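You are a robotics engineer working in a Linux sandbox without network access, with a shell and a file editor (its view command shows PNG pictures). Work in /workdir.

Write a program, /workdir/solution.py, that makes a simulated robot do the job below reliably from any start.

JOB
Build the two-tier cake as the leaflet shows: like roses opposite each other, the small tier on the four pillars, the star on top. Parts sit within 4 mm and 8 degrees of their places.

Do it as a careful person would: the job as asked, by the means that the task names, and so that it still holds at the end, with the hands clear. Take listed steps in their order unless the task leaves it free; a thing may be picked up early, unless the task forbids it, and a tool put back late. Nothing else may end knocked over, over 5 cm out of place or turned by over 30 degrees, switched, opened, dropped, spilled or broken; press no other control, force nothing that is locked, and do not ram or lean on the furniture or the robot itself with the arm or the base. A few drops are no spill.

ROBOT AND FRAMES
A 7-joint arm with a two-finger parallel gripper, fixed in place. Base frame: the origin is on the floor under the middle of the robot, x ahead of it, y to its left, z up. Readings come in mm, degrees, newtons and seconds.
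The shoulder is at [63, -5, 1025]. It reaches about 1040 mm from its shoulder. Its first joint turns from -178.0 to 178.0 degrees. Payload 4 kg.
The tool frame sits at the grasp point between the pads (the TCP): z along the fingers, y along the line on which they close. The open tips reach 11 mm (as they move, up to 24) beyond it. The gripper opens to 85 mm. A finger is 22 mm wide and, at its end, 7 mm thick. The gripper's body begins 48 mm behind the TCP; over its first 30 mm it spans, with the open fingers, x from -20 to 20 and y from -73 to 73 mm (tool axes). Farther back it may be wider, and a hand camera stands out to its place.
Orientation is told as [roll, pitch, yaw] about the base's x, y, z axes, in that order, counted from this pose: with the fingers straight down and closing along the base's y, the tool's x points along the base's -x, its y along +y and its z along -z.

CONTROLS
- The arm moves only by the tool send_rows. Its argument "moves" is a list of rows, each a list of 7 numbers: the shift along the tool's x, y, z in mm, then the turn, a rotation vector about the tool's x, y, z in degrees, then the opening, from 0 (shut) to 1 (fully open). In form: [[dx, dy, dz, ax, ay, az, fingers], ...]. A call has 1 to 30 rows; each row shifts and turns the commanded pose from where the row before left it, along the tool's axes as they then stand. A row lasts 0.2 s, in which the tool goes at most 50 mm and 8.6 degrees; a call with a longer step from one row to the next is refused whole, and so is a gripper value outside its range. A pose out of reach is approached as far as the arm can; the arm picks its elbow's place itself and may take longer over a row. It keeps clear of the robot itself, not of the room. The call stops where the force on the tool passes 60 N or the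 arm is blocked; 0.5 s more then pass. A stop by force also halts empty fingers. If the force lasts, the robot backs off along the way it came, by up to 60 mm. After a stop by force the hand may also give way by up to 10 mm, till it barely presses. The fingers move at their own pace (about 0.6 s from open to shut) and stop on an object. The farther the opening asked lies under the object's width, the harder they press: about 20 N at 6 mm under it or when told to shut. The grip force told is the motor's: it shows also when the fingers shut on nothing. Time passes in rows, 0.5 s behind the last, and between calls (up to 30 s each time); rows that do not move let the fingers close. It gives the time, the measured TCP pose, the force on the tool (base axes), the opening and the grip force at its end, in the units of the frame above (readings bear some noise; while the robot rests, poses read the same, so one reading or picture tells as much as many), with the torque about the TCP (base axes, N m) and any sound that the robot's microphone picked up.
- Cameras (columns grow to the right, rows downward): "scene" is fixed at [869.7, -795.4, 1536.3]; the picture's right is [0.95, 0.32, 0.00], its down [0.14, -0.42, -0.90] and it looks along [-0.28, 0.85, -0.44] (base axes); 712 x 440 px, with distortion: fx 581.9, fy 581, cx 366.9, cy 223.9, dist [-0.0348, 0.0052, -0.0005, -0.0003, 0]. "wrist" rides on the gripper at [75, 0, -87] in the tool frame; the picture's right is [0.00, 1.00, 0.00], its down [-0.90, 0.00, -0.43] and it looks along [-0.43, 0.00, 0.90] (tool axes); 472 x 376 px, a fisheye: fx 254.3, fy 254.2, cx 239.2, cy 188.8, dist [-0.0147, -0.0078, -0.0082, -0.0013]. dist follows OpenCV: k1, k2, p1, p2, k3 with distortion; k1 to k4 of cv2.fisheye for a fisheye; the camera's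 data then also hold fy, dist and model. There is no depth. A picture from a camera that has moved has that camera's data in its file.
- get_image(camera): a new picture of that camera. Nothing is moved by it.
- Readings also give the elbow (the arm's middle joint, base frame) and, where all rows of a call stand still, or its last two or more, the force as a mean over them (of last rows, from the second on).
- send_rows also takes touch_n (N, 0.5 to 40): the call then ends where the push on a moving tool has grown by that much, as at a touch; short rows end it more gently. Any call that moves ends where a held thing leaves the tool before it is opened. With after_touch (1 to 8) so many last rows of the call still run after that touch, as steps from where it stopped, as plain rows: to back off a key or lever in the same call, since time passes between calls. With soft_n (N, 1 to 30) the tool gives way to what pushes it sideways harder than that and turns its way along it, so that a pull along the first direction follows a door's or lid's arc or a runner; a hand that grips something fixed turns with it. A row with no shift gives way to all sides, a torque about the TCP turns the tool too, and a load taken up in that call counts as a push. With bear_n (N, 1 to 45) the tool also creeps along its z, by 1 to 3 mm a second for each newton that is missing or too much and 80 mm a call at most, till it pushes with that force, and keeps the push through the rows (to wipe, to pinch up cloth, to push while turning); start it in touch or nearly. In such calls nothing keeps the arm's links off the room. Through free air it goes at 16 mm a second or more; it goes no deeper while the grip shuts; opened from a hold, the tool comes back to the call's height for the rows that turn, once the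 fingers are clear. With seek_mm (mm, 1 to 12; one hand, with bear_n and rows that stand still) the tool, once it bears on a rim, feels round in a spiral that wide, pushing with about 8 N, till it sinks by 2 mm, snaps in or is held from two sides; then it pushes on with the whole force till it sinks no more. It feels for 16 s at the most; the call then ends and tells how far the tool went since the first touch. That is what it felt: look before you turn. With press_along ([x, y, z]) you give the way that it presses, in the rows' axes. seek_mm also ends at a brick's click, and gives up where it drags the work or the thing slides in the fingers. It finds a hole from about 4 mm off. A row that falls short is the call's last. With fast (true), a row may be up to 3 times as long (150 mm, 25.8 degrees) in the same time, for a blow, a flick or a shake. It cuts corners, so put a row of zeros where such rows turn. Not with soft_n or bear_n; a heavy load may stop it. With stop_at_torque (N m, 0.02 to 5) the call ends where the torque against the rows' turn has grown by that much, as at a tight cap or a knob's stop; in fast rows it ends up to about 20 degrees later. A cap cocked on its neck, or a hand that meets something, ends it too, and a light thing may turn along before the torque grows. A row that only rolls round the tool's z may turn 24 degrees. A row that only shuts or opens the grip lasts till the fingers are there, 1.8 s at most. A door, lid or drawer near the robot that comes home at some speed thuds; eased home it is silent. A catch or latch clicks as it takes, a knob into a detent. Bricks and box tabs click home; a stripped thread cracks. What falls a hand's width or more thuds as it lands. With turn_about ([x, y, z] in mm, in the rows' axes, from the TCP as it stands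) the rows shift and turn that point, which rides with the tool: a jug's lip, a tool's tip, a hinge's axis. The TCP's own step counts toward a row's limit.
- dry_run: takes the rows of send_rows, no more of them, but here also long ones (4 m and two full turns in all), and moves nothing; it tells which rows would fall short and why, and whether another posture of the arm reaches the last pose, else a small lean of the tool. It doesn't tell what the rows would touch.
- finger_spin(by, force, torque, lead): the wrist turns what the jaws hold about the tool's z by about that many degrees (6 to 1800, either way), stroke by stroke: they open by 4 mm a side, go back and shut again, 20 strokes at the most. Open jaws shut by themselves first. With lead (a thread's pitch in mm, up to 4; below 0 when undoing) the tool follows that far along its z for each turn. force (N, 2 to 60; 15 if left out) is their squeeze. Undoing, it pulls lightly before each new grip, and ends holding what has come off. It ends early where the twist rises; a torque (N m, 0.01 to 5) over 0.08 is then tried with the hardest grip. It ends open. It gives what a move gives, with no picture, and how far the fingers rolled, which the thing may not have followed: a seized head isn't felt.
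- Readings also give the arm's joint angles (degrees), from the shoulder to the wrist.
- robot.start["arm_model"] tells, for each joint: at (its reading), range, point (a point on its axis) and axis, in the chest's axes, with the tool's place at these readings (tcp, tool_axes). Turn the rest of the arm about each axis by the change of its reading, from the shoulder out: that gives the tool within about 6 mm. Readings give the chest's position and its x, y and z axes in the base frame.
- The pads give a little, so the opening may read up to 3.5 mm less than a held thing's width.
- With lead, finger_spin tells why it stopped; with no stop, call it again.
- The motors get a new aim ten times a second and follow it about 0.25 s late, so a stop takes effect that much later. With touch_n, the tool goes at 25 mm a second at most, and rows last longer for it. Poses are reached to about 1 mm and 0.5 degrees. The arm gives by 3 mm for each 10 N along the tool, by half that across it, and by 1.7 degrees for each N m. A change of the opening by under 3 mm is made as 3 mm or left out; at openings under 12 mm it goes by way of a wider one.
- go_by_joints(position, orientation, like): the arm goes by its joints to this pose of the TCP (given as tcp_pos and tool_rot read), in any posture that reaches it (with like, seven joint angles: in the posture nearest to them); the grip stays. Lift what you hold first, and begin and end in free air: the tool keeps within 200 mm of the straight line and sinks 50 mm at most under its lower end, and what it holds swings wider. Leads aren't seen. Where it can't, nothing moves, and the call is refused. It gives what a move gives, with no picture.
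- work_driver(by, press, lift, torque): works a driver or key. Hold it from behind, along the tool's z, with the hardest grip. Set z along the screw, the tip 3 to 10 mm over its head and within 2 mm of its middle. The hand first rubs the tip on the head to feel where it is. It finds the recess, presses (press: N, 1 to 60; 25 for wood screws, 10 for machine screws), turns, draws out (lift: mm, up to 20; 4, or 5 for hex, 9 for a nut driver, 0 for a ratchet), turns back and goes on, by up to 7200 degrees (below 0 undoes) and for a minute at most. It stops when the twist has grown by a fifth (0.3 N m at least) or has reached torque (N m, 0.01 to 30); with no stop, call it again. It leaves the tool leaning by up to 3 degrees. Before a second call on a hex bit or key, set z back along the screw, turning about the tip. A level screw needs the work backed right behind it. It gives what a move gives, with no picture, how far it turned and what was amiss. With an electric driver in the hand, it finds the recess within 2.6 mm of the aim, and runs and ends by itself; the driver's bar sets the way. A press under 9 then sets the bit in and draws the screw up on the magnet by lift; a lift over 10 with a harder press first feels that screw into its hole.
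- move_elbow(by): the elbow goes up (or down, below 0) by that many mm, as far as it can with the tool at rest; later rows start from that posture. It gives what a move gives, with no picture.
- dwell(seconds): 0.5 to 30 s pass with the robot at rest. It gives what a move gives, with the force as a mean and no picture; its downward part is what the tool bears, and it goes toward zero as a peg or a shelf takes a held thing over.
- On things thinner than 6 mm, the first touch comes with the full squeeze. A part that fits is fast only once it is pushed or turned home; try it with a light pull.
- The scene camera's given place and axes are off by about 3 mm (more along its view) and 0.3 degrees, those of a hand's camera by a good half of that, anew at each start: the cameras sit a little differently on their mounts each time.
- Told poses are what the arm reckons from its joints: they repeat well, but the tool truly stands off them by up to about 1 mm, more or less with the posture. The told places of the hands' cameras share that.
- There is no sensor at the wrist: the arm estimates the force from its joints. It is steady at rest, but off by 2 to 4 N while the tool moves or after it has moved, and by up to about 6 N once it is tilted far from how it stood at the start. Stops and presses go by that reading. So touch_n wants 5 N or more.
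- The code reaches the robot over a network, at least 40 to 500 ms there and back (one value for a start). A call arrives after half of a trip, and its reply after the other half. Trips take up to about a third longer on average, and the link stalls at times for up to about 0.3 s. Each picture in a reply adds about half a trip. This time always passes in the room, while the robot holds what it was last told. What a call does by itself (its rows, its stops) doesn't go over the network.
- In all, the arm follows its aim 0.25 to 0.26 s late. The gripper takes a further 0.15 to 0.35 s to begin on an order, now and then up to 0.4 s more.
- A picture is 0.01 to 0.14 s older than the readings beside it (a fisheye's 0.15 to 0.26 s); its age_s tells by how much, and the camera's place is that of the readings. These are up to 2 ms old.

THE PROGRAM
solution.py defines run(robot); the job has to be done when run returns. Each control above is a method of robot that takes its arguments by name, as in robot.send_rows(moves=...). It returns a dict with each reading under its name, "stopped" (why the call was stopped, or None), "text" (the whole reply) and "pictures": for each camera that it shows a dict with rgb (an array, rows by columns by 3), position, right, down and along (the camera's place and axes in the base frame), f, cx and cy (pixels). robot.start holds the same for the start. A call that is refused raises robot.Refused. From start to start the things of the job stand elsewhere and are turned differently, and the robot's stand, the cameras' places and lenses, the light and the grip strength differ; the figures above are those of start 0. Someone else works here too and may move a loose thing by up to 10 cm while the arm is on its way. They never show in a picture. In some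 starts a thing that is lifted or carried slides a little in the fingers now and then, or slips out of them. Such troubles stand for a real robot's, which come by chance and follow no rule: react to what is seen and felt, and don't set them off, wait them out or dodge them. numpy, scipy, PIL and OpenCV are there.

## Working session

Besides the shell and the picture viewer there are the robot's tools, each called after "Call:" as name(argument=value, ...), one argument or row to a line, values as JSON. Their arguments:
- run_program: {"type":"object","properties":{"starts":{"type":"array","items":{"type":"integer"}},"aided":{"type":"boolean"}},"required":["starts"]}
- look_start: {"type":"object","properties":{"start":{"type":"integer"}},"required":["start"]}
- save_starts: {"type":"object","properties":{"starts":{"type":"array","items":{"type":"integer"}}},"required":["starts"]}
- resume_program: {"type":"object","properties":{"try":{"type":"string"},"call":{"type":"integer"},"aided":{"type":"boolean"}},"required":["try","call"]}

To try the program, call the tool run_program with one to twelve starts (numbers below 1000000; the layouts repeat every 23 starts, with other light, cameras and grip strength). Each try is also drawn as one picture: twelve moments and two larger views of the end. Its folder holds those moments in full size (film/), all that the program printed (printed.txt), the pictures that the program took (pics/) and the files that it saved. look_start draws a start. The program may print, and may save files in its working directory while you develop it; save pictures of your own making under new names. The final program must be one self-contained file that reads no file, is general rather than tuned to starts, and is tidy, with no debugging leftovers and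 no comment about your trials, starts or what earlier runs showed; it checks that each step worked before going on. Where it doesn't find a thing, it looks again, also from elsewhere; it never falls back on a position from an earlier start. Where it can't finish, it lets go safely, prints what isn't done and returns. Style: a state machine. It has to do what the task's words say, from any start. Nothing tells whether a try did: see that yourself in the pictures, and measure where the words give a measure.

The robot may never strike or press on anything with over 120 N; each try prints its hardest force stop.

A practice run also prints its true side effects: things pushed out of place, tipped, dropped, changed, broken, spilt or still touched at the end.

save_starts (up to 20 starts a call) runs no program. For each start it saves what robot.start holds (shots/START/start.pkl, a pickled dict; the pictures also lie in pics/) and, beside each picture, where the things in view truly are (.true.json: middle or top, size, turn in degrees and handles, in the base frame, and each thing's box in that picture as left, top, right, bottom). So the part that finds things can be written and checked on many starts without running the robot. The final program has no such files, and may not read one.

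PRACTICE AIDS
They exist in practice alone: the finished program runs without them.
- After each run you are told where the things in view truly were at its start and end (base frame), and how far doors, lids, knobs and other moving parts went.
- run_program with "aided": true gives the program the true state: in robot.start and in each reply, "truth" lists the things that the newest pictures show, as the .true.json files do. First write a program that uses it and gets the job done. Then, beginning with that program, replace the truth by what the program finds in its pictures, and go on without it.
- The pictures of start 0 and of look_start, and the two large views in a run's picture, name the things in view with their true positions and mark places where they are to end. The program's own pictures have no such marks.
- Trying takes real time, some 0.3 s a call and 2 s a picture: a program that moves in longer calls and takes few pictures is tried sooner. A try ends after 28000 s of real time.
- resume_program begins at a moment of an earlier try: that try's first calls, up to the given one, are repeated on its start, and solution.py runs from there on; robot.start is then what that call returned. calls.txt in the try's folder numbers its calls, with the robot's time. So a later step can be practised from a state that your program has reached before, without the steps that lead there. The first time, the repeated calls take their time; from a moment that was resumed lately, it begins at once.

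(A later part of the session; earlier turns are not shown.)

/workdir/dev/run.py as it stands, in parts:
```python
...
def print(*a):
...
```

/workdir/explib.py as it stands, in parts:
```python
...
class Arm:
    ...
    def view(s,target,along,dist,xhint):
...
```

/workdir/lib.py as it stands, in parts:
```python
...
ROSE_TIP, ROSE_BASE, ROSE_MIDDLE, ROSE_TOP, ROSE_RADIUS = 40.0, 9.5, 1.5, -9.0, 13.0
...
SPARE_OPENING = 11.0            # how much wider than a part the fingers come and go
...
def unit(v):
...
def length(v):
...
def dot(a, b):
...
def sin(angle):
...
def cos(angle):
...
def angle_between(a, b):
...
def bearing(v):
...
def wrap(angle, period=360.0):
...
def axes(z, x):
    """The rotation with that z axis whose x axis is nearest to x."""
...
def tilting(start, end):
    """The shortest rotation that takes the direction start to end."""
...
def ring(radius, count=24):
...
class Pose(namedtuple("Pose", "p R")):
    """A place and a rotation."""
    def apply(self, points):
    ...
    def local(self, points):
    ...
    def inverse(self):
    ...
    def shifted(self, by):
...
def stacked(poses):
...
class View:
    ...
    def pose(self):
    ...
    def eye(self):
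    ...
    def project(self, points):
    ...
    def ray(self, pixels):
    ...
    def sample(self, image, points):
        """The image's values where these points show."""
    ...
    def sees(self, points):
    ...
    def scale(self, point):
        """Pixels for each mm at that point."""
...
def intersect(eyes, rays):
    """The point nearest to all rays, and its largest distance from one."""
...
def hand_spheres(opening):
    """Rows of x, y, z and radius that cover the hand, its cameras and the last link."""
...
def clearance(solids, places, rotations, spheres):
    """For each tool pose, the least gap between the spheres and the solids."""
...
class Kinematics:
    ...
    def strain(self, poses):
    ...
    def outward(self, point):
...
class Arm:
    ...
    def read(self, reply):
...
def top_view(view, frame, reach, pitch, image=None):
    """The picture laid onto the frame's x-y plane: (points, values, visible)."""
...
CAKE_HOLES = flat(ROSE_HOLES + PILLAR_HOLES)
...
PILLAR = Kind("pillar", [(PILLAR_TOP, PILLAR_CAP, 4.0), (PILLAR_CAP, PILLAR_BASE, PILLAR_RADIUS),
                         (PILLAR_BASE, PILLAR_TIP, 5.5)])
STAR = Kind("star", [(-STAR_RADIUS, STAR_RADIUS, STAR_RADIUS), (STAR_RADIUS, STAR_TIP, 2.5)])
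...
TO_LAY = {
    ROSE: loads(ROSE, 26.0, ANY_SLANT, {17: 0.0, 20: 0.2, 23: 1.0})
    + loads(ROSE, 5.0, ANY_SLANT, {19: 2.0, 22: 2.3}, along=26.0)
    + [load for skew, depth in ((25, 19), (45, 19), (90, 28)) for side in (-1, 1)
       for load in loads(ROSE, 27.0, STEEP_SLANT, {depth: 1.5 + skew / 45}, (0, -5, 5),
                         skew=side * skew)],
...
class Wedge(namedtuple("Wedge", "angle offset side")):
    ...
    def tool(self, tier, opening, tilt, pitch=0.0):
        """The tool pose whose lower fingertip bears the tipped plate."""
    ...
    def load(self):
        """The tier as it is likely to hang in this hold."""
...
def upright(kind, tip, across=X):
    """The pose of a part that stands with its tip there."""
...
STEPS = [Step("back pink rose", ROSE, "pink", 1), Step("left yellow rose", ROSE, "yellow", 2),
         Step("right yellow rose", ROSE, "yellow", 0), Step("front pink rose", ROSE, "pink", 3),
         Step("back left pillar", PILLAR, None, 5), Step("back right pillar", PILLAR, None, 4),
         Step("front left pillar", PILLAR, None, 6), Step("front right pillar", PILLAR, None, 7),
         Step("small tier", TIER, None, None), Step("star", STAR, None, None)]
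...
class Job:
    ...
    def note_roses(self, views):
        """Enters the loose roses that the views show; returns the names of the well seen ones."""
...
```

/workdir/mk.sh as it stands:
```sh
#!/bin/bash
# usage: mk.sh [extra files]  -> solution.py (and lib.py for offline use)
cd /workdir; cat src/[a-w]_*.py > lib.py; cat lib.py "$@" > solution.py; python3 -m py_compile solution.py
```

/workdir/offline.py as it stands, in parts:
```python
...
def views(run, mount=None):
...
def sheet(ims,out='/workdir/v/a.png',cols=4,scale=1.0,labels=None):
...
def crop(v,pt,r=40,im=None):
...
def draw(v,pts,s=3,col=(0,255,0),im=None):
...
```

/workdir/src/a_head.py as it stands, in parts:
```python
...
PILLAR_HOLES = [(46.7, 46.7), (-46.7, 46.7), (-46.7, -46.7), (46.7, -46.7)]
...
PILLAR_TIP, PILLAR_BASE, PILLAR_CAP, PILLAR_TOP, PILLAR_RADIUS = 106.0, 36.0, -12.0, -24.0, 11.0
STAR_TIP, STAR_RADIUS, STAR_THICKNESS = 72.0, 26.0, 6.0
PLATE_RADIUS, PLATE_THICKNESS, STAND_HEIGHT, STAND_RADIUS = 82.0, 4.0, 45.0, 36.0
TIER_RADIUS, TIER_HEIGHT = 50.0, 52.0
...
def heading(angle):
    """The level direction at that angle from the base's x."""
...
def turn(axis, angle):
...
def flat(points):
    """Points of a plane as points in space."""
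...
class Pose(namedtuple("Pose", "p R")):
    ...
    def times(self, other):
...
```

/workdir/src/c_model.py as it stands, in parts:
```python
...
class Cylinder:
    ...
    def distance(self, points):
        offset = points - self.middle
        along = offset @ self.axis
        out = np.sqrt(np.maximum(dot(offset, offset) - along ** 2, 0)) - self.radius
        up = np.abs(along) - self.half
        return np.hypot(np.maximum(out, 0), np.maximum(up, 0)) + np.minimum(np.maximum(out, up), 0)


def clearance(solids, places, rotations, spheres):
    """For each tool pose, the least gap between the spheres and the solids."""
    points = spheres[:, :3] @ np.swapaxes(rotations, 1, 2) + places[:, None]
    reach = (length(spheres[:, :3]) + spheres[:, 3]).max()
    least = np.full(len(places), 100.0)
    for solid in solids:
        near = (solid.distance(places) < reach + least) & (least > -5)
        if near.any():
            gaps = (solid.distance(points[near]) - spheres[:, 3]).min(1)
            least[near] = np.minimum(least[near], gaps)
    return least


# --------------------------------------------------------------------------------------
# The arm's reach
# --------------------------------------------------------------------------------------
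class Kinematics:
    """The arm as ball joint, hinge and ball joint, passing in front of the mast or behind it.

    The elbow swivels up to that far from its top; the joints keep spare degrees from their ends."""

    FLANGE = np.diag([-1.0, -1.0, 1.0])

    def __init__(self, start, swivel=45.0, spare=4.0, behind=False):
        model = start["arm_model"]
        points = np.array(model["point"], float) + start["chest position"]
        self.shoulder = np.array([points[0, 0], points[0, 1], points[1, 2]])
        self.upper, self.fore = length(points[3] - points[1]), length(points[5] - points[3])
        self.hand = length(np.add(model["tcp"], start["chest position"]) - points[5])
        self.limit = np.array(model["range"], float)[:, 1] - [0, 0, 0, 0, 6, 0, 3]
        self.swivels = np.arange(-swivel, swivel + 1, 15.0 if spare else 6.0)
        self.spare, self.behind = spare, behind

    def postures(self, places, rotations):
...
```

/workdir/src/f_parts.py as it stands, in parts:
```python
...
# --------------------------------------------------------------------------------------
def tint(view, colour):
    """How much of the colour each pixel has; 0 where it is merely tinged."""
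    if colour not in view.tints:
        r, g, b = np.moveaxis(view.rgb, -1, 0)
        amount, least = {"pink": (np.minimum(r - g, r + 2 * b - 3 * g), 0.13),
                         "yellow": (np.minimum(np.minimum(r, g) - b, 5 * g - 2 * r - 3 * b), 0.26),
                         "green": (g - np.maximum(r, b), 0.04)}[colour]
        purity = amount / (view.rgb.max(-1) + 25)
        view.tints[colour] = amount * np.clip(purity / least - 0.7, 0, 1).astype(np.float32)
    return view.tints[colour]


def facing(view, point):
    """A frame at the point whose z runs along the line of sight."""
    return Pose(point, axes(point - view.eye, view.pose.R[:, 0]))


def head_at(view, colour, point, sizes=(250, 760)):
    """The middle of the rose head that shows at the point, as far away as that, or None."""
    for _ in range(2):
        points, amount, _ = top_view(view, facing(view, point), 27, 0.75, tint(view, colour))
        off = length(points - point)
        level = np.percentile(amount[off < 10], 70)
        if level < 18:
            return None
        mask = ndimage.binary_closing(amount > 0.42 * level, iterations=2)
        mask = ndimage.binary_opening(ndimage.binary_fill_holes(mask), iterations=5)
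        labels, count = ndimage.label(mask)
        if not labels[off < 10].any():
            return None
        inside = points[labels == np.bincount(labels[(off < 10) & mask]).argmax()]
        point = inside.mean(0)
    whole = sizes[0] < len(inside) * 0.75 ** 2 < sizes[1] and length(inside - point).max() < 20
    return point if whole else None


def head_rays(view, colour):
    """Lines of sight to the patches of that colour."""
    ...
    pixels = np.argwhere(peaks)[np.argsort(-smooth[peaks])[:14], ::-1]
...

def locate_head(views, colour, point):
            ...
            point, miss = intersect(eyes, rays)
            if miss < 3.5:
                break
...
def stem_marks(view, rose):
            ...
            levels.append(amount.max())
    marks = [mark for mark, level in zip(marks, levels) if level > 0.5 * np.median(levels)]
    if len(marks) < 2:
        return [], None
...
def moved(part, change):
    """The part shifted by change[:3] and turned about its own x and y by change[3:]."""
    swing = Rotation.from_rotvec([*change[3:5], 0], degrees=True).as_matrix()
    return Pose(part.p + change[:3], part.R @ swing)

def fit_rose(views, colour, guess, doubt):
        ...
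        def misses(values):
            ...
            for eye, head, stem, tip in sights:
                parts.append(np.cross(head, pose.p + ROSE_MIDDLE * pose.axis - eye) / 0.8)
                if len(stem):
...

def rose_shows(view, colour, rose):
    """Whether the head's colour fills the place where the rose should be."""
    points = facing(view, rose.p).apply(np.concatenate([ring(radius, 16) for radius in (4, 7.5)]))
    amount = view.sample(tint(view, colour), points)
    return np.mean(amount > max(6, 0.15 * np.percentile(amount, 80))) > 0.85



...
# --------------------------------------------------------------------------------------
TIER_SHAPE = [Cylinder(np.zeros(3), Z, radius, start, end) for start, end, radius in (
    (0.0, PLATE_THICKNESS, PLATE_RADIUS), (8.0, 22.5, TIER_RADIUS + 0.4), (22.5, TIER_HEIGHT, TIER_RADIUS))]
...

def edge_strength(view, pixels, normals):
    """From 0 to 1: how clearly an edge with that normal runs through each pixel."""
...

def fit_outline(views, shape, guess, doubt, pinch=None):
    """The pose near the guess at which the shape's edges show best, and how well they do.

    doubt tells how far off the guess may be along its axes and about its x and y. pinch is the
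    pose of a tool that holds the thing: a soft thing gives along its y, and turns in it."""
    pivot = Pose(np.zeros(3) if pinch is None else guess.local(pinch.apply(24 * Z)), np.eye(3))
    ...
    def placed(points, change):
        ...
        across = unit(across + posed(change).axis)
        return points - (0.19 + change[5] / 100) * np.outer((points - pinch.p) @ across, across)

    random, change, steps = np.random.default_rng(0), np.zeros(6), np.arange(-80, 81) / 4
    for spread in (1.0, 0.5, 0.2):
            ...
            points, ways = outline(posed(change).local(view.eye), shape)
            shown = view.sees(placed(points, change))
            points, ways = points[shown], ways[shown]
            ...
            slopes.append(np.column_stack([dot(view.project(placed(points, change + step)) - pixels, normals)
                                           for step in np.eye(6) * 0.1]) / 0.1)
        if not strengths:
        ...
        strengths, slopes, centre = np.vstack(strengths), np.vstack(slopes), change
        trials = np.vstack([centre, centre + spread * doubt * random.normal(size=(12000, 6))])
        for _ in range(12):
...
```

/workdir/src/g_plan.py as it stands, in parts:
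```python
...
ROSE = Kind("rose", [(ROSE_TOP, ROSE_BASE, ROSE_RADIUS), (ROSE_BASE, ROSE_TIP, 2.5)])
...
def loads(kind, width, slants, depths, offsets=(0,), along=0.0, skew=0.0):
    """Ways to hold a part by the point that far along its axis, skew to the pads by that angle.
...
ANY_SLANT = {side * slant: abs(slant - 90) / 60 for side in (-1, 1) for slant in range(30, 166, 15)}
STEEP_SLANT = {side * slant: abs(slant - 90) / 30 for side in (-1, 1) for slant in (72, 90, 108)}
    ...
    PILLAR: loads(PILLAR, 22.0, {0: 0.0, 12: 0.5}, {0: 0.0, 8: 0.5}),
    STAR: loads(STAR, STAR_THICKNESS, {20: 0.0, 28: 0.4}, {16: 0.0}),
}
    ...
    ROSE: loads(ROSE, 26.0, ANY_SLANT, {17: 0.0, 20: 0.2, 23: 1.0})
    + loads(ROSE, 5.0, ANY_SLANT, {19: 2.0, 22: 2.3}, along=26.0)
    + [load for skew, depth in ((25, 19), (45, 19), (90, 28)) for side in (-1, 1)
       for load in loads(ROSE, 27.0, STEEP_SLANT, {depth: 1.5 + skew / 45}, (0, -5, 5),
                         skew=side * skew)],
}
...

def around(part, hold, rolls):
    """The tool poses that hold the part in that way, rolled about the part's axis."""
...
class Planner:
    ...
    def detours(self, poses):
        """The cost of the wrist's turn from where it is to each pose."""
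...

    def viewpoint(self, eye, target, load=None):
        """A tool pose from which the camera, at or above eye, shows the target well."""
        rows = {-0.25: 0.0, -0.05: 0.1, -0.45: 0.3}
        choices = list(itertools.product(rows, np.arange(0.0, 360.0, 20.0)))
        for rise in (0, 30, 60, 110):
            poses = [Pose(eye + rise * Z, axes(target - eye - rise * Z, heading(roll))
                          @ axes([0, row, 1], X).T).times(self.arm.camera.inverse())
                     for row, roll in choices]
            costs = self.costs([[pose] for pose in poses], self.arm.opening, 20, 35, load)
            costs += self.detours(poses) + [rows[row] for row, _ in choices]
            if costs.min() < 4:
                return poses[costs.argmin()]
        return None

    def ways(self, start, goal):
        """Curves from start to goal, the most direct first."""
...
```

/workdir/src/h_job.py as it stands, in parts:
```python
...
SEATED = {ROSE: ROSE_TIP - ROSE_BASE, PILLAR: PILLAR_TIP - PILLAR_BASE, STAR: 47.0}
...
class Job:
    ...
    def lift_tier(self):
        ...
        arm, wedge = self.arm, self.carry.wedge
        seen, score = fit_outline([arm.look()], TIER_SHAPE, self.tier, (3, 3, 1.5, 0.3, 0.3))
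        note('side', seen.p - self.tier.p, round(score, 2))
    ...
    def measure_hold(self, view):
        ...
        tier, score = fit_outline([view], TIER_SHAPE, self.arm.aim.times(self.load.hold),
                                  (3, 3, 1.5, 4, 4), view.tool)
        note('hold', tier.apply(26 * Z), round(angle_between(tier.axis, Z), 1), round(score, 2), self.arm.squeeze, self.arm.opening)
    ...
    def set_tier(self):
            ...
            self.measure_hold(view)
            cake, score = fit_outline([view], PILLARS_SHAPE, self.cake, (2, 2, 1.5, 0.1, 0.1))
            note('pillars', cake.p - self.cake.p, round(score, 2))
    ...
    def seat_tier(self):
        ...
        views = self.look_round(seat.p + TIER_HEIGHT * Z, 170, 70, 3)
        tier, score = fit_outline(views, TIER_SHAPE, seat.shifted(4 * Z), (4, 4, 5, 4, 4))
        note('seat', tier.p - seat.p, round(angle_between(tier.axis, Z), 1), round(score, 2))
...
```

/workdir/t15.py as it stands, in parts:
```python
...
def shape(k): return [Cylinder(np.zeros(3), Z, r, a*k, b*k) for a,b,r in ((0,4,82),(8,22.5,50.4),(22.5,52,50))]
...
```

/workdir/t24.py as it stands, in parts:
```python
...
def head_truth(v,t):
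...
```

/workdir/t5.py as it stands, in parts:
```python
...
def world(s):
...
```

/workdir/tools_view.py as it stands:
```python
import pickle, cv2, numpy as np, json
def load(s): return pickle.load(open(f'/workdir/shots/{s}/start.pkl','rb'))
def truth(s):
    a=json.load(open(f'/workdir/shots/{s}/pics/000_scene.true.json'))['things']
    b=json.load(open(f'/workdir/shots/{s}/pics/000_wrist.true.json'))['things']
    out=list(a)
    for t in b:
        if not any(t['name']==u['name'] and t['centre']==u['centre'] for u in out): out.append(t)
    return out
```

```bash
cd /workdir && python3 - <<'EOF'
p='src/f_parts.py'; s=open(p).read()
a=s.index('def tint('); b=s.index('def head_rays')
s=s[:a]+'''def tint(view, colour):
    """How much of the colour each pixel has; 0 where it is merely tinged."""
    if colour not in view.tints:
        r, g, b = np.moveaxis(view.rgb, -1, 0)
        amount, least = {"pink": (np.minimum(r - g, r + 2 * b - 3 * g), 0.07),
                         "yellow": (np.minimum(np.minimum(r, g) - b, 5 * g - 2 * r - 3 * b), 0.13),
                         "green": (g - np.maximum(r, b), 0.035)}[colour]
        purity = amount / (view.rgb.max(-1) + 25)
        view.tints[colour] = amount * np.clip(purity / least - 0.9, 0, 1).astype(np.float32)
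    return view.tints[colour]


def facing(view, point):
    """A frame at the point whose z runs along the line of sight."""
    return Pose(point, axes(point - view.eye, view.pose.R[:, 0]))


def head_at(view, colour, point):
    """The middle of the rose head that shows near the point, as far away as that, or None."""
    points, amount, _ = top_view(view, facing(view, point), 30, 1.0, tint(view, colour))
    off = length(points - point)
    level = np.percentile(amount[off < 12], 85)
    if level < 15:
        return None
    evidence, radii = np.clip(amount / level, 0, 1) ** 0.4, np.hypot(*np.mgrid[-19:20, -19:20])
    inside, outside = (cv2.filter2D(evidence, -1, shape / shape.sum()) for shape in (
        np.clip(ROSE_RADIUS + 0.5 - radii, 0, 1), (radii > ROSE_RADIUS + 1.5) & (radii < 19)))
    scores = np.where(off < 11, cv2.GaussianBlur(inside - outside, (0, 0), 1.0), -1)
    best = scores > scores.max() - 0.02
    whole = inside[best].mean() > 0.55 and outside[best].mean() < 0.35
    return points[best].mean(0) if whole else None


'''+s[b:]
s=s.replace("ROSE_MIDDLE * pose.axis - eye) / 0.8","ROSE_MIDDLE * pose.axis - eye) / 1.3")
s=s.replace("if miss < 3.5:","if miss < 4.5:")
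a=s.index('def rose_shows'); b=s.index('# ----',a)
s=s[:a]+'''def rose_shows(view, colour, rose):
    """Whether a head of that colour shows where the rose should be."""
    head = head_at(view, colour, rose.p)
    return head is not None and length(head - rose.p) < 7


'''+s[b:]
open(p,'w').write(s)
EOF
./mk.sh dev/hooks.py dev/run.py
cat > t26.py <<'EOF'
# rose detection on the logged groups of views
from offline import *
import sys,time,itertools
np.set_printoptions(precision=1)
E=[]
for d in sorted(sum([glob.glob('runs/%s_*'%r) for r in sys.argv[1:]],[])):
    V=views(d); J=pickle.load(open(d+'/job.pkl','rb'))
    job=Job.__new__(Job); job.bench=Pose(*J['bench']); job.cake=Pose(*J['cake']); job.done=[s for s in STEPS[:4]]; job.things={}; job.names=(str(n) for n in itertools.count())
    groups=[]
    for l in open(d+'/notes.txt'):
        w=l.split()
        if '/survey' in l or 'rose/find' in l:
            a,b=map(int,[x for x in w if x[0]=='v' and '-' in x][0][1:].split('-'))
            if '/survey' in l: groups.append(('S',V[b-4:b]))
            elif b-a>3: groups+= [('G',V[a:b-2])]
            elif b-a>1: groups.append(('F',V[a:b]))
    out=[]
    for k,g in groups:
        job.parts={}; t0=time.time(); job.note_roses(g)
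        T={}
        for v in g:
            for t in v.truth:
                if 'rose' in t['name'] and t['centre'][2]<900: T[tuple(t['centre'])]=t
        T=list(T.values())
        if k=='F':
            tgt=intersect([v.eye for v in g],[v.ray(v.centre+[0,-50]) for v in g])[0]; T=sorted(T,key=lambda t:length(t['centre']-tgt))[:1]
        r=''
        for t in T:
            m=[(p.pose.apply(15.5*Z)-t['centre'],p) for p in job.parts.values() if p.colour in t['name']]
            e,p=min(m,key=lambda x:length(x[0])) if m else (np.ones(3)*99,None)
            if length(e)>15: r+=' MISS%s'%job.bench.local(t['centre']).round(); continue
            ya=wrap(bearing(p.pose.axis)-t['yaw']-90,180) if 30<t['tilt']<150 else 0; ti=angle_between(p.pose.axis,-Z)-t['tilt']
            if k=='F': E.append((length(e[:2]),abs(ya),abs(ti)))
            if length(e[:2])>2.5 or abs(ti)>6 or abs(ya)>6: r+=' e%s y%.0f t%.0f'%(e,ya,ti)
        allT=[t for v in g for t in v.truth if 'rose' in t['name']]
        for p in job.parts.values():
            if min(length(p.pose.apply(15.5*Z)-t['centre']) for t in allT)>15: r+=' FALSE%s'%job.bench.local(p.pose.p).round()
        if r: out.append('%s%d:%s'%(k,g[0].n,r))
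    print(d[-11:],len(groups),' | '.join(out))
print(np.percentile(E,[50,90,99],axis=0))
EOF
python3 t26.py 034; python3 t5.py 12
```

```text
/034_start1 9 S6: FALSE[ 2. -4. 73.]
034_start10 9 S6: MISS[168. -95.  13.]
034_start11 10 F14: FALSE[-94. 154.  64.]
034_start12 6 S6: e[0.7 3.  2.9] y1 t1 MISS[  70. -101.   11.] e[1.4 2.9 2.3] y12 t3
034_start13 10 F30: FALSE[ 2. -3. 78.]
/034_start2 11 S7: e[-1.1  1.2  9.2] y0 t-19 MISS[-104.  134.    9.] | F26: e[-0.  -0.1 -0.4] y-7 t2 | G32: e[-0.1 -0.6  2.5] y-1 t9 | F46: FALSE[-1.  0. 72.]
/034_start3 7 S6: e[ 0.2 -0.6  1. ] y6 t4
/034_start4 11 
/034_start5 17 S7: e[ 2.4  0.9 -0.1] y1 t-1 e[0.2 0.4 0.3] y-1 t-9
/034_start6 13 F20: e[ 0.7  0.3 -0.2] y16 t2
/034_start7 9 S6: MISS[108.  40.  13.] MISS[140. -72.  13.]
/034_start8 8 S6: e[ 0.6 -0.1  3.6] y-20 t-15
[[0.8 0.4 1. ]
 [1.9 4.5 2.1]
 [2.4 7.4 3.2]]
12 p lay 105/0 w5 5.1>(-110,130,a157 2.0) | p NONE [144.9 -55.5  13. ] | y lay 89/45 w27 4.1>(0,90,a-22 1.2) | y lay 89/0 w26 1.6>(0,90,a-22 1.2) t14
```

```bash
cd /workdir && python3 - <<'EOF'
from offline import *
ims=[]
for run in ('034_start2','034_start6','034_start13','033_start0'):
    V=views(run); J=pickle.load(open(glob.glob('runs/'+run)[0]+'/job.pkl','rb')); B=Pose(*J['bench'])
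    c=B.apply([0,0,77]); n=B.R[:,1]
    vs=[v for v in V if v.sees(c+ring(30,8)).all() and any('star' in t['name'] and t['centre'][2]<910 for t in v.truth or [])]
    v=max(vs,key=lambda v:abs(dot(unit(v.eye-c),n))*v.scale(c))
    s=np.sign(dot(v.eye-c,n))
    pts,rgb,_=top_view(v,Pose(c+3*s*n,np.column_stack([B.R[:,0],-Z,n])),40,0.2)
    im=np.ascontiguousarray(rgb[...,::-1].clip(0,255).astype(np.uint8))
    for k in range(10):
        r=26 if k%2==0 else 11.5; cv2.circle(im,(int(200+5*r*sin(36*k)),int(200-5*r*cos(36*k))),2,(0,0,255),-1)
    ims.append(im); print(run,v.n,v.scale(c),dot(unit(v.eye-c),n))
V=views('034_start2')
for i in (74,80,84,85):
    v=V[i]; ims.append(cv2.resize(crop(v,v.tool.apply([0,0,50]),66),(401,401),interpolation=cv2.INTER_CUBIC))
sheet(ims,cols=4,scale=0.9)
EOF
```

```text
034_start2 52 1.1014775604049103 0.6800369399791037
034_start6 17 1.2960010978458691 -0.9178302364400353
034_start13 31 1.0517856126617493 -0.7093636438501812
033_start0 15 1.733591036341781 0.36458971764614756
```

View /workdir/v/a.png

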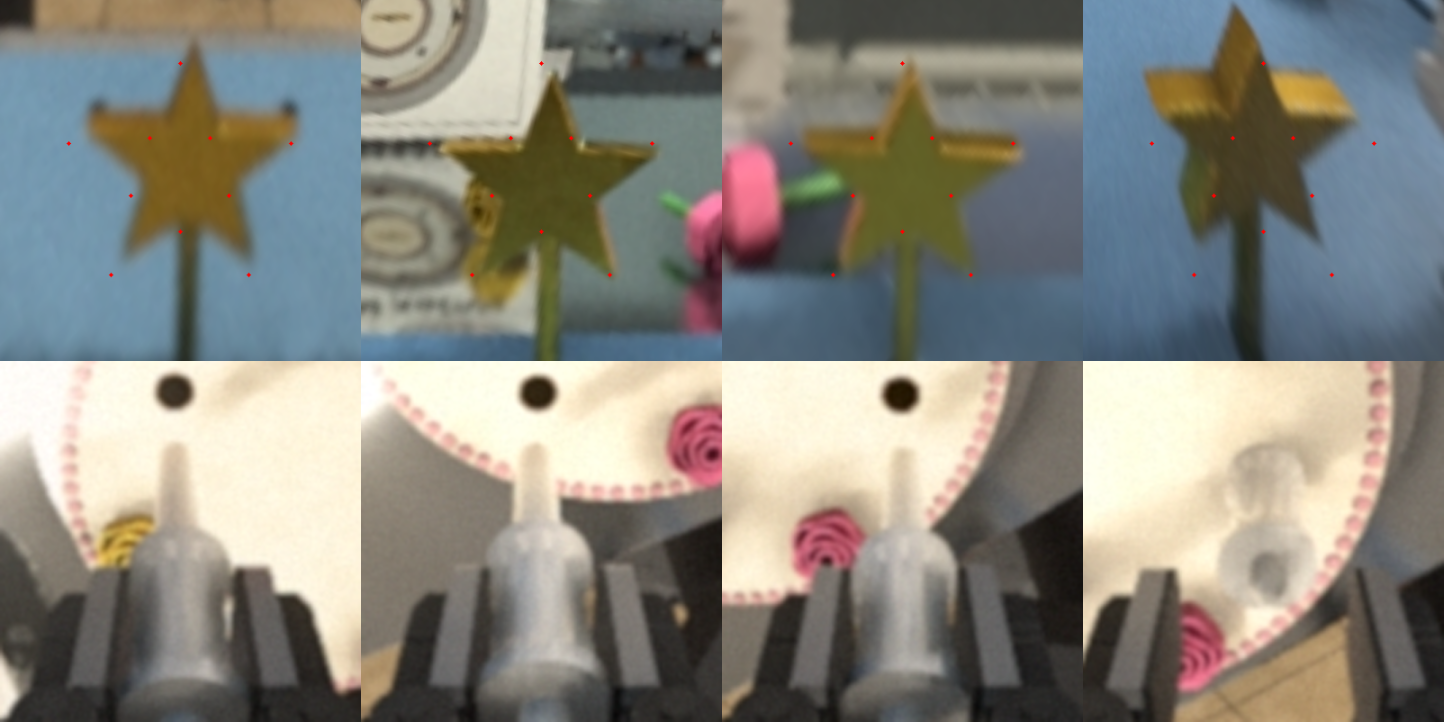

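```bash
cd /workdir && python3 - <<'EOF'
p='src/c_model.py'; s=open(p).read()
s=s.replace('''        return np.hypot(np.maximum(out, 0), np.maximum(up, 0)) + np.minimum(np.maximum(out, up), 0)

''','''        return np.hypot(np.maximum(out, 0), np.maximum(up, 0)) + np.minimum(np.maximum(out, up), 0)

    def edges(self, eye):
        """Points on the rims and flanks of a cylinder along z, and the way each edge runs."""
        offset = eye - self.middle
        half = np.degrees(np.arccos(min(self.radius / length(offset[:2]), 1.0)))
        for side in (-1, 1):
            flank = self.middle + self.radius * heading(bearing(offset) + side * half)
            for height in np.arange(1 - self.half, self.half, 1.5):
                yield flank + height * Z, Z
            for spoke in ring(self.radius, int(1.5 * self.radius)):
                yield self.middle + spoke + side * self.half * Z, unit(np.cross(Z, spoke))


class FlatStar:
    """Five points about the origin in the x-z plane, one of them towards -z."""

    CORNERS = np.array([radius * turn(Y, 36.0 * index) @ -Z
                        for index, radius in enumerate([STAR_RADIUS, STAR_NOTCH] * 5)])

    def distance(self, points):
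        angle = np.abs(wrap(np.degrees(np.arctan2(points[..., 0], -points[..., 2])), 72.0))
        folded = length(points[..., ::2])[..., None] * heading(angle)
        normal = unit(np.cross(STAR_NOTCH * heading(np.float64(36)) - STAR_RADIUS * X, Z))
        return np.maximum((folded - STAR_RADIUS * X) @ normal,
                          np.abs(points[..., 1]) - STAR_THICKNESS / 2)

    def edges(self, _eye):
        for corner, following in zip(self.CORNERS, np.roll(self.CORNERS, 1, axis=0)):
            for across in np.linspace(-0.4, 0.4, 9) * STAR_THICKNESS:
                yield corner + across * Y, Y
            for side, share in itertools.product((-0.5, 0.5), np.linspace(0.1, 0.9, 7)):
                yield (corner + share * (following - corner) + side * STAR_THICKNESS * Y,
                       unit(following - corner))

''')
open(p,'w').write(s)
p='src/a_head.py'; s=open(p).read()
s=s.replace("STAR_TIP, STAR_RADIUS, STAR_THICKNESS = 72.0, 26.0, 6.0","STAR_TIP, STAR_RADIUS, STAR_NOTCH, STAR_THICKNESS = 72.0, 26.0, 11.0, 6.0")
open(p,'w').write(s)
p='src/f_parts.py'; s=open(p).read()
s=s.replace('''    """The part shifted by change[:3] and turned about its own x and y by change[3:]."""
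    swing = Rotation.from_rotvec([*change[3:5], 0], degrees=True).as_matrix()
''','''    """The part shifted by change[:3] and turned about its own axes by change[3:]."""
    swing = Rotation.from_rotvec([*change, 0][3:6], degrees=True).as_matrix()
''')
a=s.index('TIER_SHAPE = '); b=s.index('def edge_strength')
s=s[:a]+'''def lathed(*pieces, at=np.zeros(3)):
    """A shape of round pieces (start, end, radius) along z."""
    return [Cylinder(at, Z, radius, start, end) for start, end, radius in pieces]


TIER_SHAPE = lathed((0, PLATE_THICKNESS, PLATE_RADIUS), (8, 22.5, TIER_RADIUS + 0.4),
                    (22.5, TIER_HEIGHT, TIER_RADIUS))
STAR_SHAPE = [FlatStar()] + lathed((STAR_NOTCH, STAR_TIP - 6, 2.5))
PILLAR_SHAPE = lathed((-22, PILLAR_CAP, 4), (PILLAR_CAP, -7, PILLAR_RADIUS), (-5, 29, 9),
                      (31, PILLAR_BASE, PILLAR_RADIUS), (PILLAR_BASE, PILLAR_TIP - 10, 5.5))
PILLARS_SHAPE = [piece for hole in flat(PILLAR_HOLES)
                 for piece in lathed((7, 41, 9), (43, 48, PILLAR_RADIUS), (48, 54, 4), at=hole)]


def outline(eye, shape):
    """Points on the edges that the shape shows to the eye, and the way each edge runs."""
    points, ways = np.swapaxes([edge for piece in shape for edge in piece.edges(eye)], 0, 1)
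    rays = points[:, None] + unit(eye - points)[:, None] * np.geomspace(1, 130, 40)[:, None]
    free = np.min([piece.distance(rays).min(1) for piece in shape], axis=0) > -0.3
    return points[free], ways[free]


'''+s[b:]
s=s.replace("def fit_outline(views, shape, guess, doubt, pinch=None):","def fit_outline(views, shape, guess, doubt, pinch=None, floor=0.0):")
s=s.replace('''    doubt tells how far off the guess may be along its axes and about its x and y. pinch is the
    pose of a tool that holds the thing: a soft thing gives along its y, and turns in it."""''','''    doubt tells how far off the guess may be along its axes and about them. pinch is the pose of
    a tool that holds a soft thing: it gives along the tool's y. What is under floor is hidden."""''')
s=s.replace("change[5] / 100","change[6] / 100").replace("np.zeros(6), np.arange(-80, 81)","np.zeros(7), np.arange(-80, 81)").replace("np.eye(6) * 0.1","np.eye(7) * 0.1").replace("size=(12000, 6)","size=(12000, 7)")
s=s.replace("shown = view.sees(placed(points, change))","shown = view.sees(placed(points, change)) & (placed(points, change)[:, 2] > floor)")
open(p,'w').write(s)
p='src/h_job.py'; s=open(p).read()
s=s.replace("(3, 3, 1.5, 0.3, 0.3)","(3, 3, 1.5, 0.3, 0.3, 0.1)").replace("(3, 3, 1.5, 4, 4)","(3, 3, 1.5, 4, 4, 0.1)").replace("(2, 2, 1.5, 0.1, 0.1)","(2, 2, 1.5, 0.1, 0.1, 0.1)").replace("(4, 4, 5, 4, 4)","(4, 4, 5, 4, 4, 0.1)")
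open(p,'w').write(s)
EOF
./mk.sh dev/hooks.py dev/run.py
cat > t27.py <<'EOF'
# in-hand and seated outline fits of pillars and the star against the truth
from offline import *
import sys
MID={'pillar':41,'star':23}; SH={'pillar':PILLAR_SHAPE,'star':STAR_SHAPE}; K={'pillar':PILLAR,'star':STAR}
for d in sorted(sum([glob.glob('runs/%s*'%r) for r in sys.argv[1:]],[])):
    V=views(d); J=pickle.load(open(d+'/job.pkl','rb')); cake=Pose(*J['cake'])
    for v in V:
        if v.step is None: continue
        k=v.step.split()[-1]
        if k not in MID: continue
        st=[s for s in STEPS if s.name==v.step][0]
        ts=[t for t in v.truth or [] if k in t['name']]
        hole=cake.apply(CAKE_HOLES[st.hole]) if k=='pillar' else cake.p+100*Z
        if v.tag.endswith('insert') and v.hold is not None and v.tool.times(v.hold).apply(K[k].tip*Z)[2]>hole[2]:
            g=v.tool.times(v.hold); p,s=fit_outline([v],SH[k],g,(1,.3,4,1.5 if k=='pillar' else .3,2,.1)); tag='held'
        elif v.tag.endswith('check') or v.tag.endswith('let_go'):
            g=upright(K[k],hole-SEATED[K[k]]*Z,cake.R[:,0]); p,s=fit_outline([v],SH[k],g,(1,1,6,1.5,1.5,.1 if k=='pillar' else 6),floor=hole[2]); tag=v.tag[-6:]
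        else: continue
        c=p.apply(MID[k]*Z); e=min([p.R.T@(t['centre']-c) for t in ts],key=length) if ts else None
        print(d[-8:],v.n,k,tag,'shift',g.local(p.p),'rot',Rotation.from_matrix(g.R.T@p.R).as_rotvec(degrees=True),'score %.2f'%s,'err',e)
EOF
python3 t27.py 034_start2 033
```

```text
3_start0 17 pillar held shift [-0.8  0.2  0.3] rot [-0.5 -0.7 -0. ] score 0.42 err [ 0.4 -0.5  0.4]
3_start0 19 pillar let_go shift [0.4 0.9 1. ] rot [ 0.3 -0.1 -0. ] score 0.47 err [-0.2 -0.7 -0.5]
3_start0 28 pillar held shift [-0.3 -0.1  1.1] rot [ 0.1 -1.6 -0. ] score 0.39 err [ 2.4  1.3 -0.1]
3_start0 30 pillar let_go shift [ 0.7 -2.   0.3] rot [-0.3  0.1 -0. ] score 0.45 err [-1.3  1.4  0.2]
3_start0 39 pillar held shift [ 0.9 -0.1  3.1] rot [-0.8 -0.9 -0. ] score 0.38 err [ 1.1  0.2 -1.7]
3_start0 40 pillar held shift [ 0.7 -0.1 -0.3] rot [0.4 1.2 0. ] score 0.34 err [-1.2 -0.   1.6]
3_start0 42 pillar let_go shift [0.5 0.9 1.5] rot [ 0.7  0.8 -0. ] score 0.35 err [-0.6 -1.  -1. ]
3_start0 50 pillar held shift [-1.   0.1 -1.1] rot [-1.8 -0.8  0. ] score 0.34 err [ 0.2 -0.4  1.8]
3_start0 51 pillar held shift [-0.6  0.1 -1.3] rot [-0.5 -0.4  0. ] score 0.35 err [-0.4 -1.1  1.9]
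3_start0 53 pillar let_go shift [0.3 0.2 1.1] rot [ 1.2 -0.1  0. ] score 0.45 err [-0.3 -0.3 -0.6]
3_start0 76 star held shift [-0.5 -0.1 -3.2] rot [ 0.2 -0.6 -0. ] score 0.55 err [-1.4  0.4  3.8]
3_start0 78 star let_go shift [ 1.2 -0.6  3.1] rot [-0.1  1.5  0.3] score 0.58 err [-3.1 -0.7 -2.7]
_start11 16 pillar held shift [ 0.3  0.  -1.5] rot [-0.  -0.4 -0. ] score 0.34 err [-0.2 -0.2  1.3]
_start11 18 pillar let_go shift [ 0.4  0.6 -0.1] rot [ 0.1 -0.1  0. ] score 0.43 err [-1.  -0.   0.1]
_start11 27 pillar held shift [-0.3  0.2  1.2] rot [-0.7 -0.1 -0. ] score 0.32 err [ 0.9 -0.5 -0.9]
_start11 29 pillar let_go shift [ 0.7  0.2 -0.8] rot [ 0.3  0.7 -0. ] score 0.36 err [-1.2  0.1  0.7]
_start11 38 pillar held shift [-0.3  0.  -2. ] rot [ 0.4 -2.7  0. ] score 0.35 err [4.  0.4 1.4]
_start11 40 pillar let_go shift [ 0.2  0.7 -0.2] rot [ 0.4 -0.1 -0. ] score 0.41 err [0.3 0.  0.1]
_start11 49 pillar held shift [-1.   0.   2.4] rot [ 0.1 -1.9  0. ] score 0.35 err [ 4.2  0.  -1.7]
_start11 50 pillar held shift [-1.1 -0.   2.9] rot [-0.6 -0.4  0. ] score 0.33 err [ 1.8 -0.3 -1.5]
_start11 52 pillar let_go shift [0.1 0.7 0.5] rot [0.  0.6 0. ] score 0.37 err [-0.1  0.1 -0.5]
_start11 76 star held shift [-0.7 -0.   2.5] rot [ 0.  -0.9 -0. ] score 0.65 err [ 3.1  0.2 -2.3]
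_start11 78 star let_go shift [-0.4  0.5  0.5] rot [-0.1  0.5  0.8] score 0.66 err [ 1.5 -2.  -0.5]
4_start2 74 pillar held shift [-0.6 -0.2  1.1] rot [0.7 0.1 0. ] score 0.33 err [ 1.1  0.8 -1.5]
4_start2 75 pillar /check shift [-0.6 -0.2  1.1] rot [1.8 1.2 0. ] score 0.31 err [-0.2  0.5 -1.2]
4_start2 77 pillar held shift [-0.2 -0.2  1.4] rot [ 0.7 -0.6  0. ] score 0.39 err [ 0.9  0.1 -0.5]
4_start2 78 pillar /check shift [-1.   0.8  2.4] rot [0.  0.1 0. ] score 0.28 err [ 0.6 -1.4 -2.6]
4_start2 80 pillar held shift [ 0.3 -0.2  3.7] rot [ 0.8 -0.2  0. ] score 0.39 err [ 0.6  0.3 -2.2]
4_start2 81 pillar held shift [ 0.5 -0.2  3.3] rot [ 0.  -1.1  0. ] score 0.39 err [ 0.4  0.5 -2. ]
4_start2 82 pillar /check shift [-1.   0.1 -1.2] rot [ 1.2  1.1 -0. ] score 0.25 err [0.  0.7 1. ]
4_start2 84 pillar held shift [-0.2 -0.   2. ] rot [ 0.1 -0.6 -0. ] score 0.26 err [-0.7  0.9  1.6]
4_start2 85 pillar /check shift [-0.5  0.5  2. ] rot [ 2.  -2.5 -0. ] score 0.28 err [ 3.1  1.1 -2.3]
4_start2 98 star held shift [-1.3  0.1  7.4] rot [-0.1 -2.1  0. ] score 0.60 err [ 3.   0.7 -3.1]
4_start2 99 star held shift [0.3 0.2 8.6] rot [-0.   0.9  0. ] score 0.47 err [-1.2 -0.  -3.3]
4_start2 101 star held shift [0.5 0.1 8.9] rot [-0.1 -0.3  0. ] score 0.45 err [-0.7 -0.2 -3.7]
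4_start2 103 star held shift [0.6 0.2 8.8] rot [-0.1 -0.6 -0. ] score 0.44 err [-0.3 -0.4 -3.5]
4_start2 105 star held shift [0.8 0.  8.6] rot [-0.1 -0.7  0. ] score 0.45 err [-0.7  0.1 -3.7]
```

```bash
cd /workdir && python3 - <<'EOF'
p='src/f_parts.py'; s=open(p).read()
a=s.index('def rose_shows'); b=s.index('# ----',a)
s=s[:a]+'''def rose_shows(view, colour, rose):
    """Whether the head's colour fills the place where the rose should be, as far as that shows."""
    points = facing(view, rose.p).apply(np.concatenate([ring(radius, 16) for radius in (3, 7)]))
    amounts = view.sample(tint(view, colour), points)[view.sees(points)]
    return len(amounts) < 8 or np.percentile(amounts, 35) > 3


'''+s[b:]
s=s.replace("""    marks = [mark for mark, level in zip(marks, levels) if level > 0.5 * np.median(levels)]
    if len(marks) < 2:""","""    marks = [mark for mark, level in zip(marks, levels) if level > 0.5 * np.median(levels)]
    if len(marks) < 2:""")
open(p,'w').write(s)

p='src/g_plan.py'; s=open(p).read()
s=s.replace('''    STAR: loads(STAR, STAR_THICKNESS, {20: 0.0, 28: 0.4}, {16: 0.0}),''','''    STAR: loads(STAR, STAR_THICKNESS, {0: 0.0, 12: 0.7, 24: 1.5}, {16: 0.0}),''')
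s=s.replace('''    + loads(ROSE, 5.0, ANY_SLANT, {19: 2.0, 22: 2.3}, along=26.0)
    + [load for skew, depth in ((25, 19), (45, 19), (90, 28)) for side in (-1, 1)
       for load in loads(ROSE, 27.0, STEEP_SLANT, {depth: 1.5 + skew / 45}, (0, -5, 5),
                         skew=side * skew)],''','''    + loads(ROSE, 5.0, ANY_SLANT, {19: 2.0, 22: 2.3}, (0, -6, 6), along=28.0)
    + [load for skew, width, depth in ((25, 27, 19), (45, 27, 19), (70, 23, 28), (90, 20, 28))
       for side in (-1, 1) for load in loads(ROSE, width, STEEP_SLANT, {depth: 1.5 + skew / 45},
                                             (0, -5, 5), skew=side * skew)],''')
s=s.replace('''def around(part, hold, rolls):''','''def squared(load, opening):
    """The load once the pads have turned a rose that they met askew: sideways or endways."""
    axis = load.hold.axis
    if load.kind is not ROSE or load.width < ROSE_RADIUS:
        return load
    endways = opening < 2 * ROSE_RADIUS - 3.5
    rotation = tilting(axis, axis * ([0, 1, 0] if endways else [1, 0, 1]) + 1e-3 * X)
    return load._replace(hold=Pose(load.hold.p, rotation @ load.hold.R), width=round(opening))


def around(part, hold, rolls):''')
a=s.index('    def viewpoint'); b=s.index('    def ways')
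s=s[:a]+'''    def viewpoint(self, eye, target, load=None):
        """A tool pose from which the camera, at or near eye, shows the target well; or None."""
        rows = {-0.25: 0.0, -0.05: 0.1, -0.45: 0.3}
        choices = list(itertools.product(rows, np.arange(0.0, 360.0, 20.0)))
        for rise, pull in ((0, 0), (30, 0), (0, 50), (60, 0), (0, 100), (110, 0), (40, 150)):
            place = eye + rise * Z - pull * self.kinematics.outward(eye)
            poses = [Pose(place, axes(target - place, heading(roll)) @ axes([0, row, 1], X).T)
                     .times(self.arm.camera.inverse()) for row, roll in choices]
            costs = self.costs([[pose] for pose in poses], self.arm.opening, 20, 35, load)
            costs += self.detours(poses) + [rows[row] for row, _ in choices]
            if costs.min() < 4:
                return poses[costs.argmin()]
        return None

'''+s[b:]
open(p,'w').write(s)
EOF
./mk.sh dev/hooks.py dev/run.py
cat > t28.py <<'EOF'
from t24 import *
o=[]
for d in sorted(glob.glob('runs/034_*')):
    for v in views(d):
        if v.tag.endswith('pick') and 'rose' in v.step:
            col=v.step.split()[1]; t=min([t for t in v.truth if col in t['name']],key=lambda t:length(t['centre']-v.tool.apply([0,0,65])))
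            h=head_truth(v,t); pts=facing(v,h).apply(np.concatenate([ring(r,16) for r in (3,7)])); a=v.sample(tint(v,col),pts)[v.sees(pts)]
            o.append((np.percentile(a,35) if len(a) else -1,len(a),d[-7:],v.n,[rose_shows(v,col,Pose(h+k*v.tool.R[:,1],np.eye(3))) for k in (12,20)]))
for x in sorted(o)[:8]: print(x)
print(len(o),np.mean([x[4] for x in o],axis=0))
EOF
python3 t28.py; python3 t5.py 12 7 3 2 10 11 13
```

```text
(np.float32(14.838938), 32, '_start7', 53, [np.True_, np.False_])
(np.float32(16.331766), 32, '_start7', 38, [np.True_, np.False_])
(np.float32(16.405127), 32, '_start7', 43, [np.True_, np.False_])
(np.float32(17.445818), 32, '_start7', 58, [np.True_, np.False_])
(np.float32(17.95348), 32, '_start7', 48, [np.True_, np.False_])
(np.float32(22.251245), 32, '_start8', 41, [np.True_, np.False_])
(np.float32(29.820814), 32, '_start1', 23, [np.False_, np.False_])
(np.float32(30.772314), 32, 'start11', 46, [np.False_, np.False_])
95 [0.4 0. ]
12 p lay 105/0 w5 5.2>(-110,130,a157 2.0) | p NONE [144.9 -55.5  13. ] | y lay 89/45 w27 4.1>(0,90,a-22 1.2) | y lay 89/0 w26 1.6>(0,90,a-22 1.2) t17
 7 p lay 89/70 w23 5.7>(55,90,a0 1.4) | y lay 89/0 w26 1.4>(110,130,a0 0.9) | y lay 75/0 w26 1.3>(0,90,a-22 1.0) | p lay 89/0 w5 7.0>(0,90,a0 1.6) t14
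 3 p lay 105/0 w26 4.7>(110,130,a-22 1.8) | p lay 89/-70 w23 5.4>(110,130,a-22 1.8) | y lay 89/0 w26 1.6>(-55,90,a-22 1.2) | y lay 89/0 w26 1.1>(110,130,a0 0.9) t21
 2 p lay 89/0 w26 1.2>(55,90,a0 1.0) | p lay 75/0 w26 1.7>(110,170,a22 1.0) | y lay 89/70 w23 5.6>(55,90,a0 1.7) | y lay 75/0 w26 2.4>(55,90,a0 1.7) t12
10 p lay 89/0 w26 1.7>(0,170,a22 1.6) | p lay 75/0 w26 2.1>(0,90,a0 1.5) | y lay 89/0 w26 1.1>(110,130,a0 0.9) | y direct 20 2.8 t9
11 p lay 105/0 w5 4.5>(110,170,a0 0.9) | p lay 89/0 w26 1.1>(110,170,a0 0.9) | y direct 20 1.0 | y lay 89/0 w26 1.1>(110,170,a0 0.9) t12
13 p lay 89/0 w26 1.0>(55,90,a0 0.9) | p lay 89/70 w23 4.7>(55,90,a0 1.2) | y lay 89/70 w23 5.2>(55,90,a0 1.2) | y direct 20 1.0 t14
```

```bash
cd /workdir && cat > t29.py <<'EOF'
from t5 import *
P,B,cake,tier,R=world(int(sys.argv[1])); i=int(sys.argv[2]); r=R[i][1]; n='r%d'%i
print(B.local(r.p),B.R.T@r.axis,[B.local(x[1].p) for x in R])
S={}
for k,v in P.things.items():
    for j,s in enumerate(v):
        if k!=n: S['%s%d'%(k,j)]=s
out=[]
L=TO_LAY[ROSE]
for l in L:
    gs=around(r,l.hold,np.arange(0,360,10.)); gs=[g for g in gs if g.axis[2]<-0.1]
    if not gs: continue
    st=P.kinematics.strain(gs); sp=hand_spheres(l.width+SPARE_OPENING)
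    G=np.array([np.min([clearance([s],*stacked([g.shifted(-a*g.axis) for g in gs]),sp) for a in (0,18,45)],axis=0) for s in S.values()])
    for j,g in enumerate(gs):
        if np.isfinite(st[j]): out.append((G[:,j].min(),l.width,l.hold.p,l.hold.axis.round(2),(B.R.T@g.axis).round(2),[(list(S)[k],G[k,j].round(1)) for k in np.argsort(G[:,j])[:3]]))
for o in sorted(out,key=lambda o:-o[0])[:10]: print(*o[1:5],[(a,float(b)) for a,b in o[5]])
EOF
python3 t29.py 12 1; python3 - <<'EOF'
from offline import *
V=views('034_start12'); J=pickle.load(open('runs/034_start12/job.pkl','rb')); B=Pose(*J['bench'])
ims=[]
for i in (12,13,14,18):
    v=V[i]; pts=[]
    for (a,b,c,d,z) in ((158,212,-80,77,10),(-130,130,-82,21,30)):
        for t in np.linspace(0,1,60): pts+=[(a+(b-a)*t,c,z),(a,c+(d-c)*t,z),(b,c+(d-c)*t,z)]
    pts=np.vstack([pts,ring(14,30)+[184,-48,152],ring(14,30)+[184,-48,60]])
    im=draw(v,B.apply(pts),3); c=(v.project(B.apply([155,-55,40]))*3).astype(int); ims.append(cv2.getRectSubPix(im,(480,480),(float(c[0]),float(c[1]))))
sheet(ims,cols=4,scale=.8)
EOF
```

```text
[144.9 -55.5  13. ] [-0.4 -0.9 -0. ] [array([-39.2, 216.1,  13. ]), array([144.9, -55.5,  13. ]), array([  76.8, -106.3,   13. ]), array([ 48.6, 211.3,  16. ])]
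23 [ 5.  0. 28.] [ 0.3 -0.9 -0.3] [ 0.3  0.2 -0.9] [('rack0', 3.9), ('p31', 4.1), ('fountain kit1', 4.6)]
23 [-5.  0. 28.] [-0.3  0.9 -0.3] [ 0.1  0.3 -0.9] [('fountain kit0', 1.6), ('rack0', 6.5), ('fountain kit1', 7.3)]
23 [ 5.  0. 28.] [ 0.3 -0.9 -0.3] [ 0.1  0.3 -0.9] [('fountain kit0', 1.6), ('rack0', 6.5), ('fountain kit1', 7.3)]
23 [ 0.  0. 28.] [-0.3  0.9 -0.3] [ 0.1  0.3 -0.9] [('rack0', 1.5), ('fountain kit0', 2.9), ('p31', 7.8)]
23 [ 0.  0. 28.] [ 0.3 -0.9 -0.3] [ 0.1  0.3 -0.9] [('rack0', 1.5), ('fountain kit0', 2.9), ('p31', 7.8)]
23 [ 0.  0. 28.] [ 0.3 -0.9 -0.3] [ 0.3  0.2 -0.9] [('rack0', -0.9), ('p31', 2.3), ('fountain kit0', 5.1)]
23 [-5.  0. 28.] [-0.3  0.9 -0.3] [ 0.3  0.2 -0.9] [('fountain kit1', -1.9), ('rack0', 3.9), ('p31', 4.1)]
23 [ 5.  0. 28.] [ 0.3 -0.9 -0.3] [ 0.4  0.2 -0.9] [('p31', -2.0), ('rack0', 0.6), ('p30', 5.9)]
23 [ 5.  0. 28.] [-0.3  0.9 -0.3] [-0.1  0.3 -0.9] [('rack0', -2.2), ('fountain kit1', 2.6), ('fountain kit0', 7.9)]
23 [-5.  0. 28.] [ 0.3 -0.9 -0.3] [-0.1  0.3 -0.9] [('rack0', -2.2), ('fountain kit1', 2.6), ('fountain kit0', 7.9)]
```

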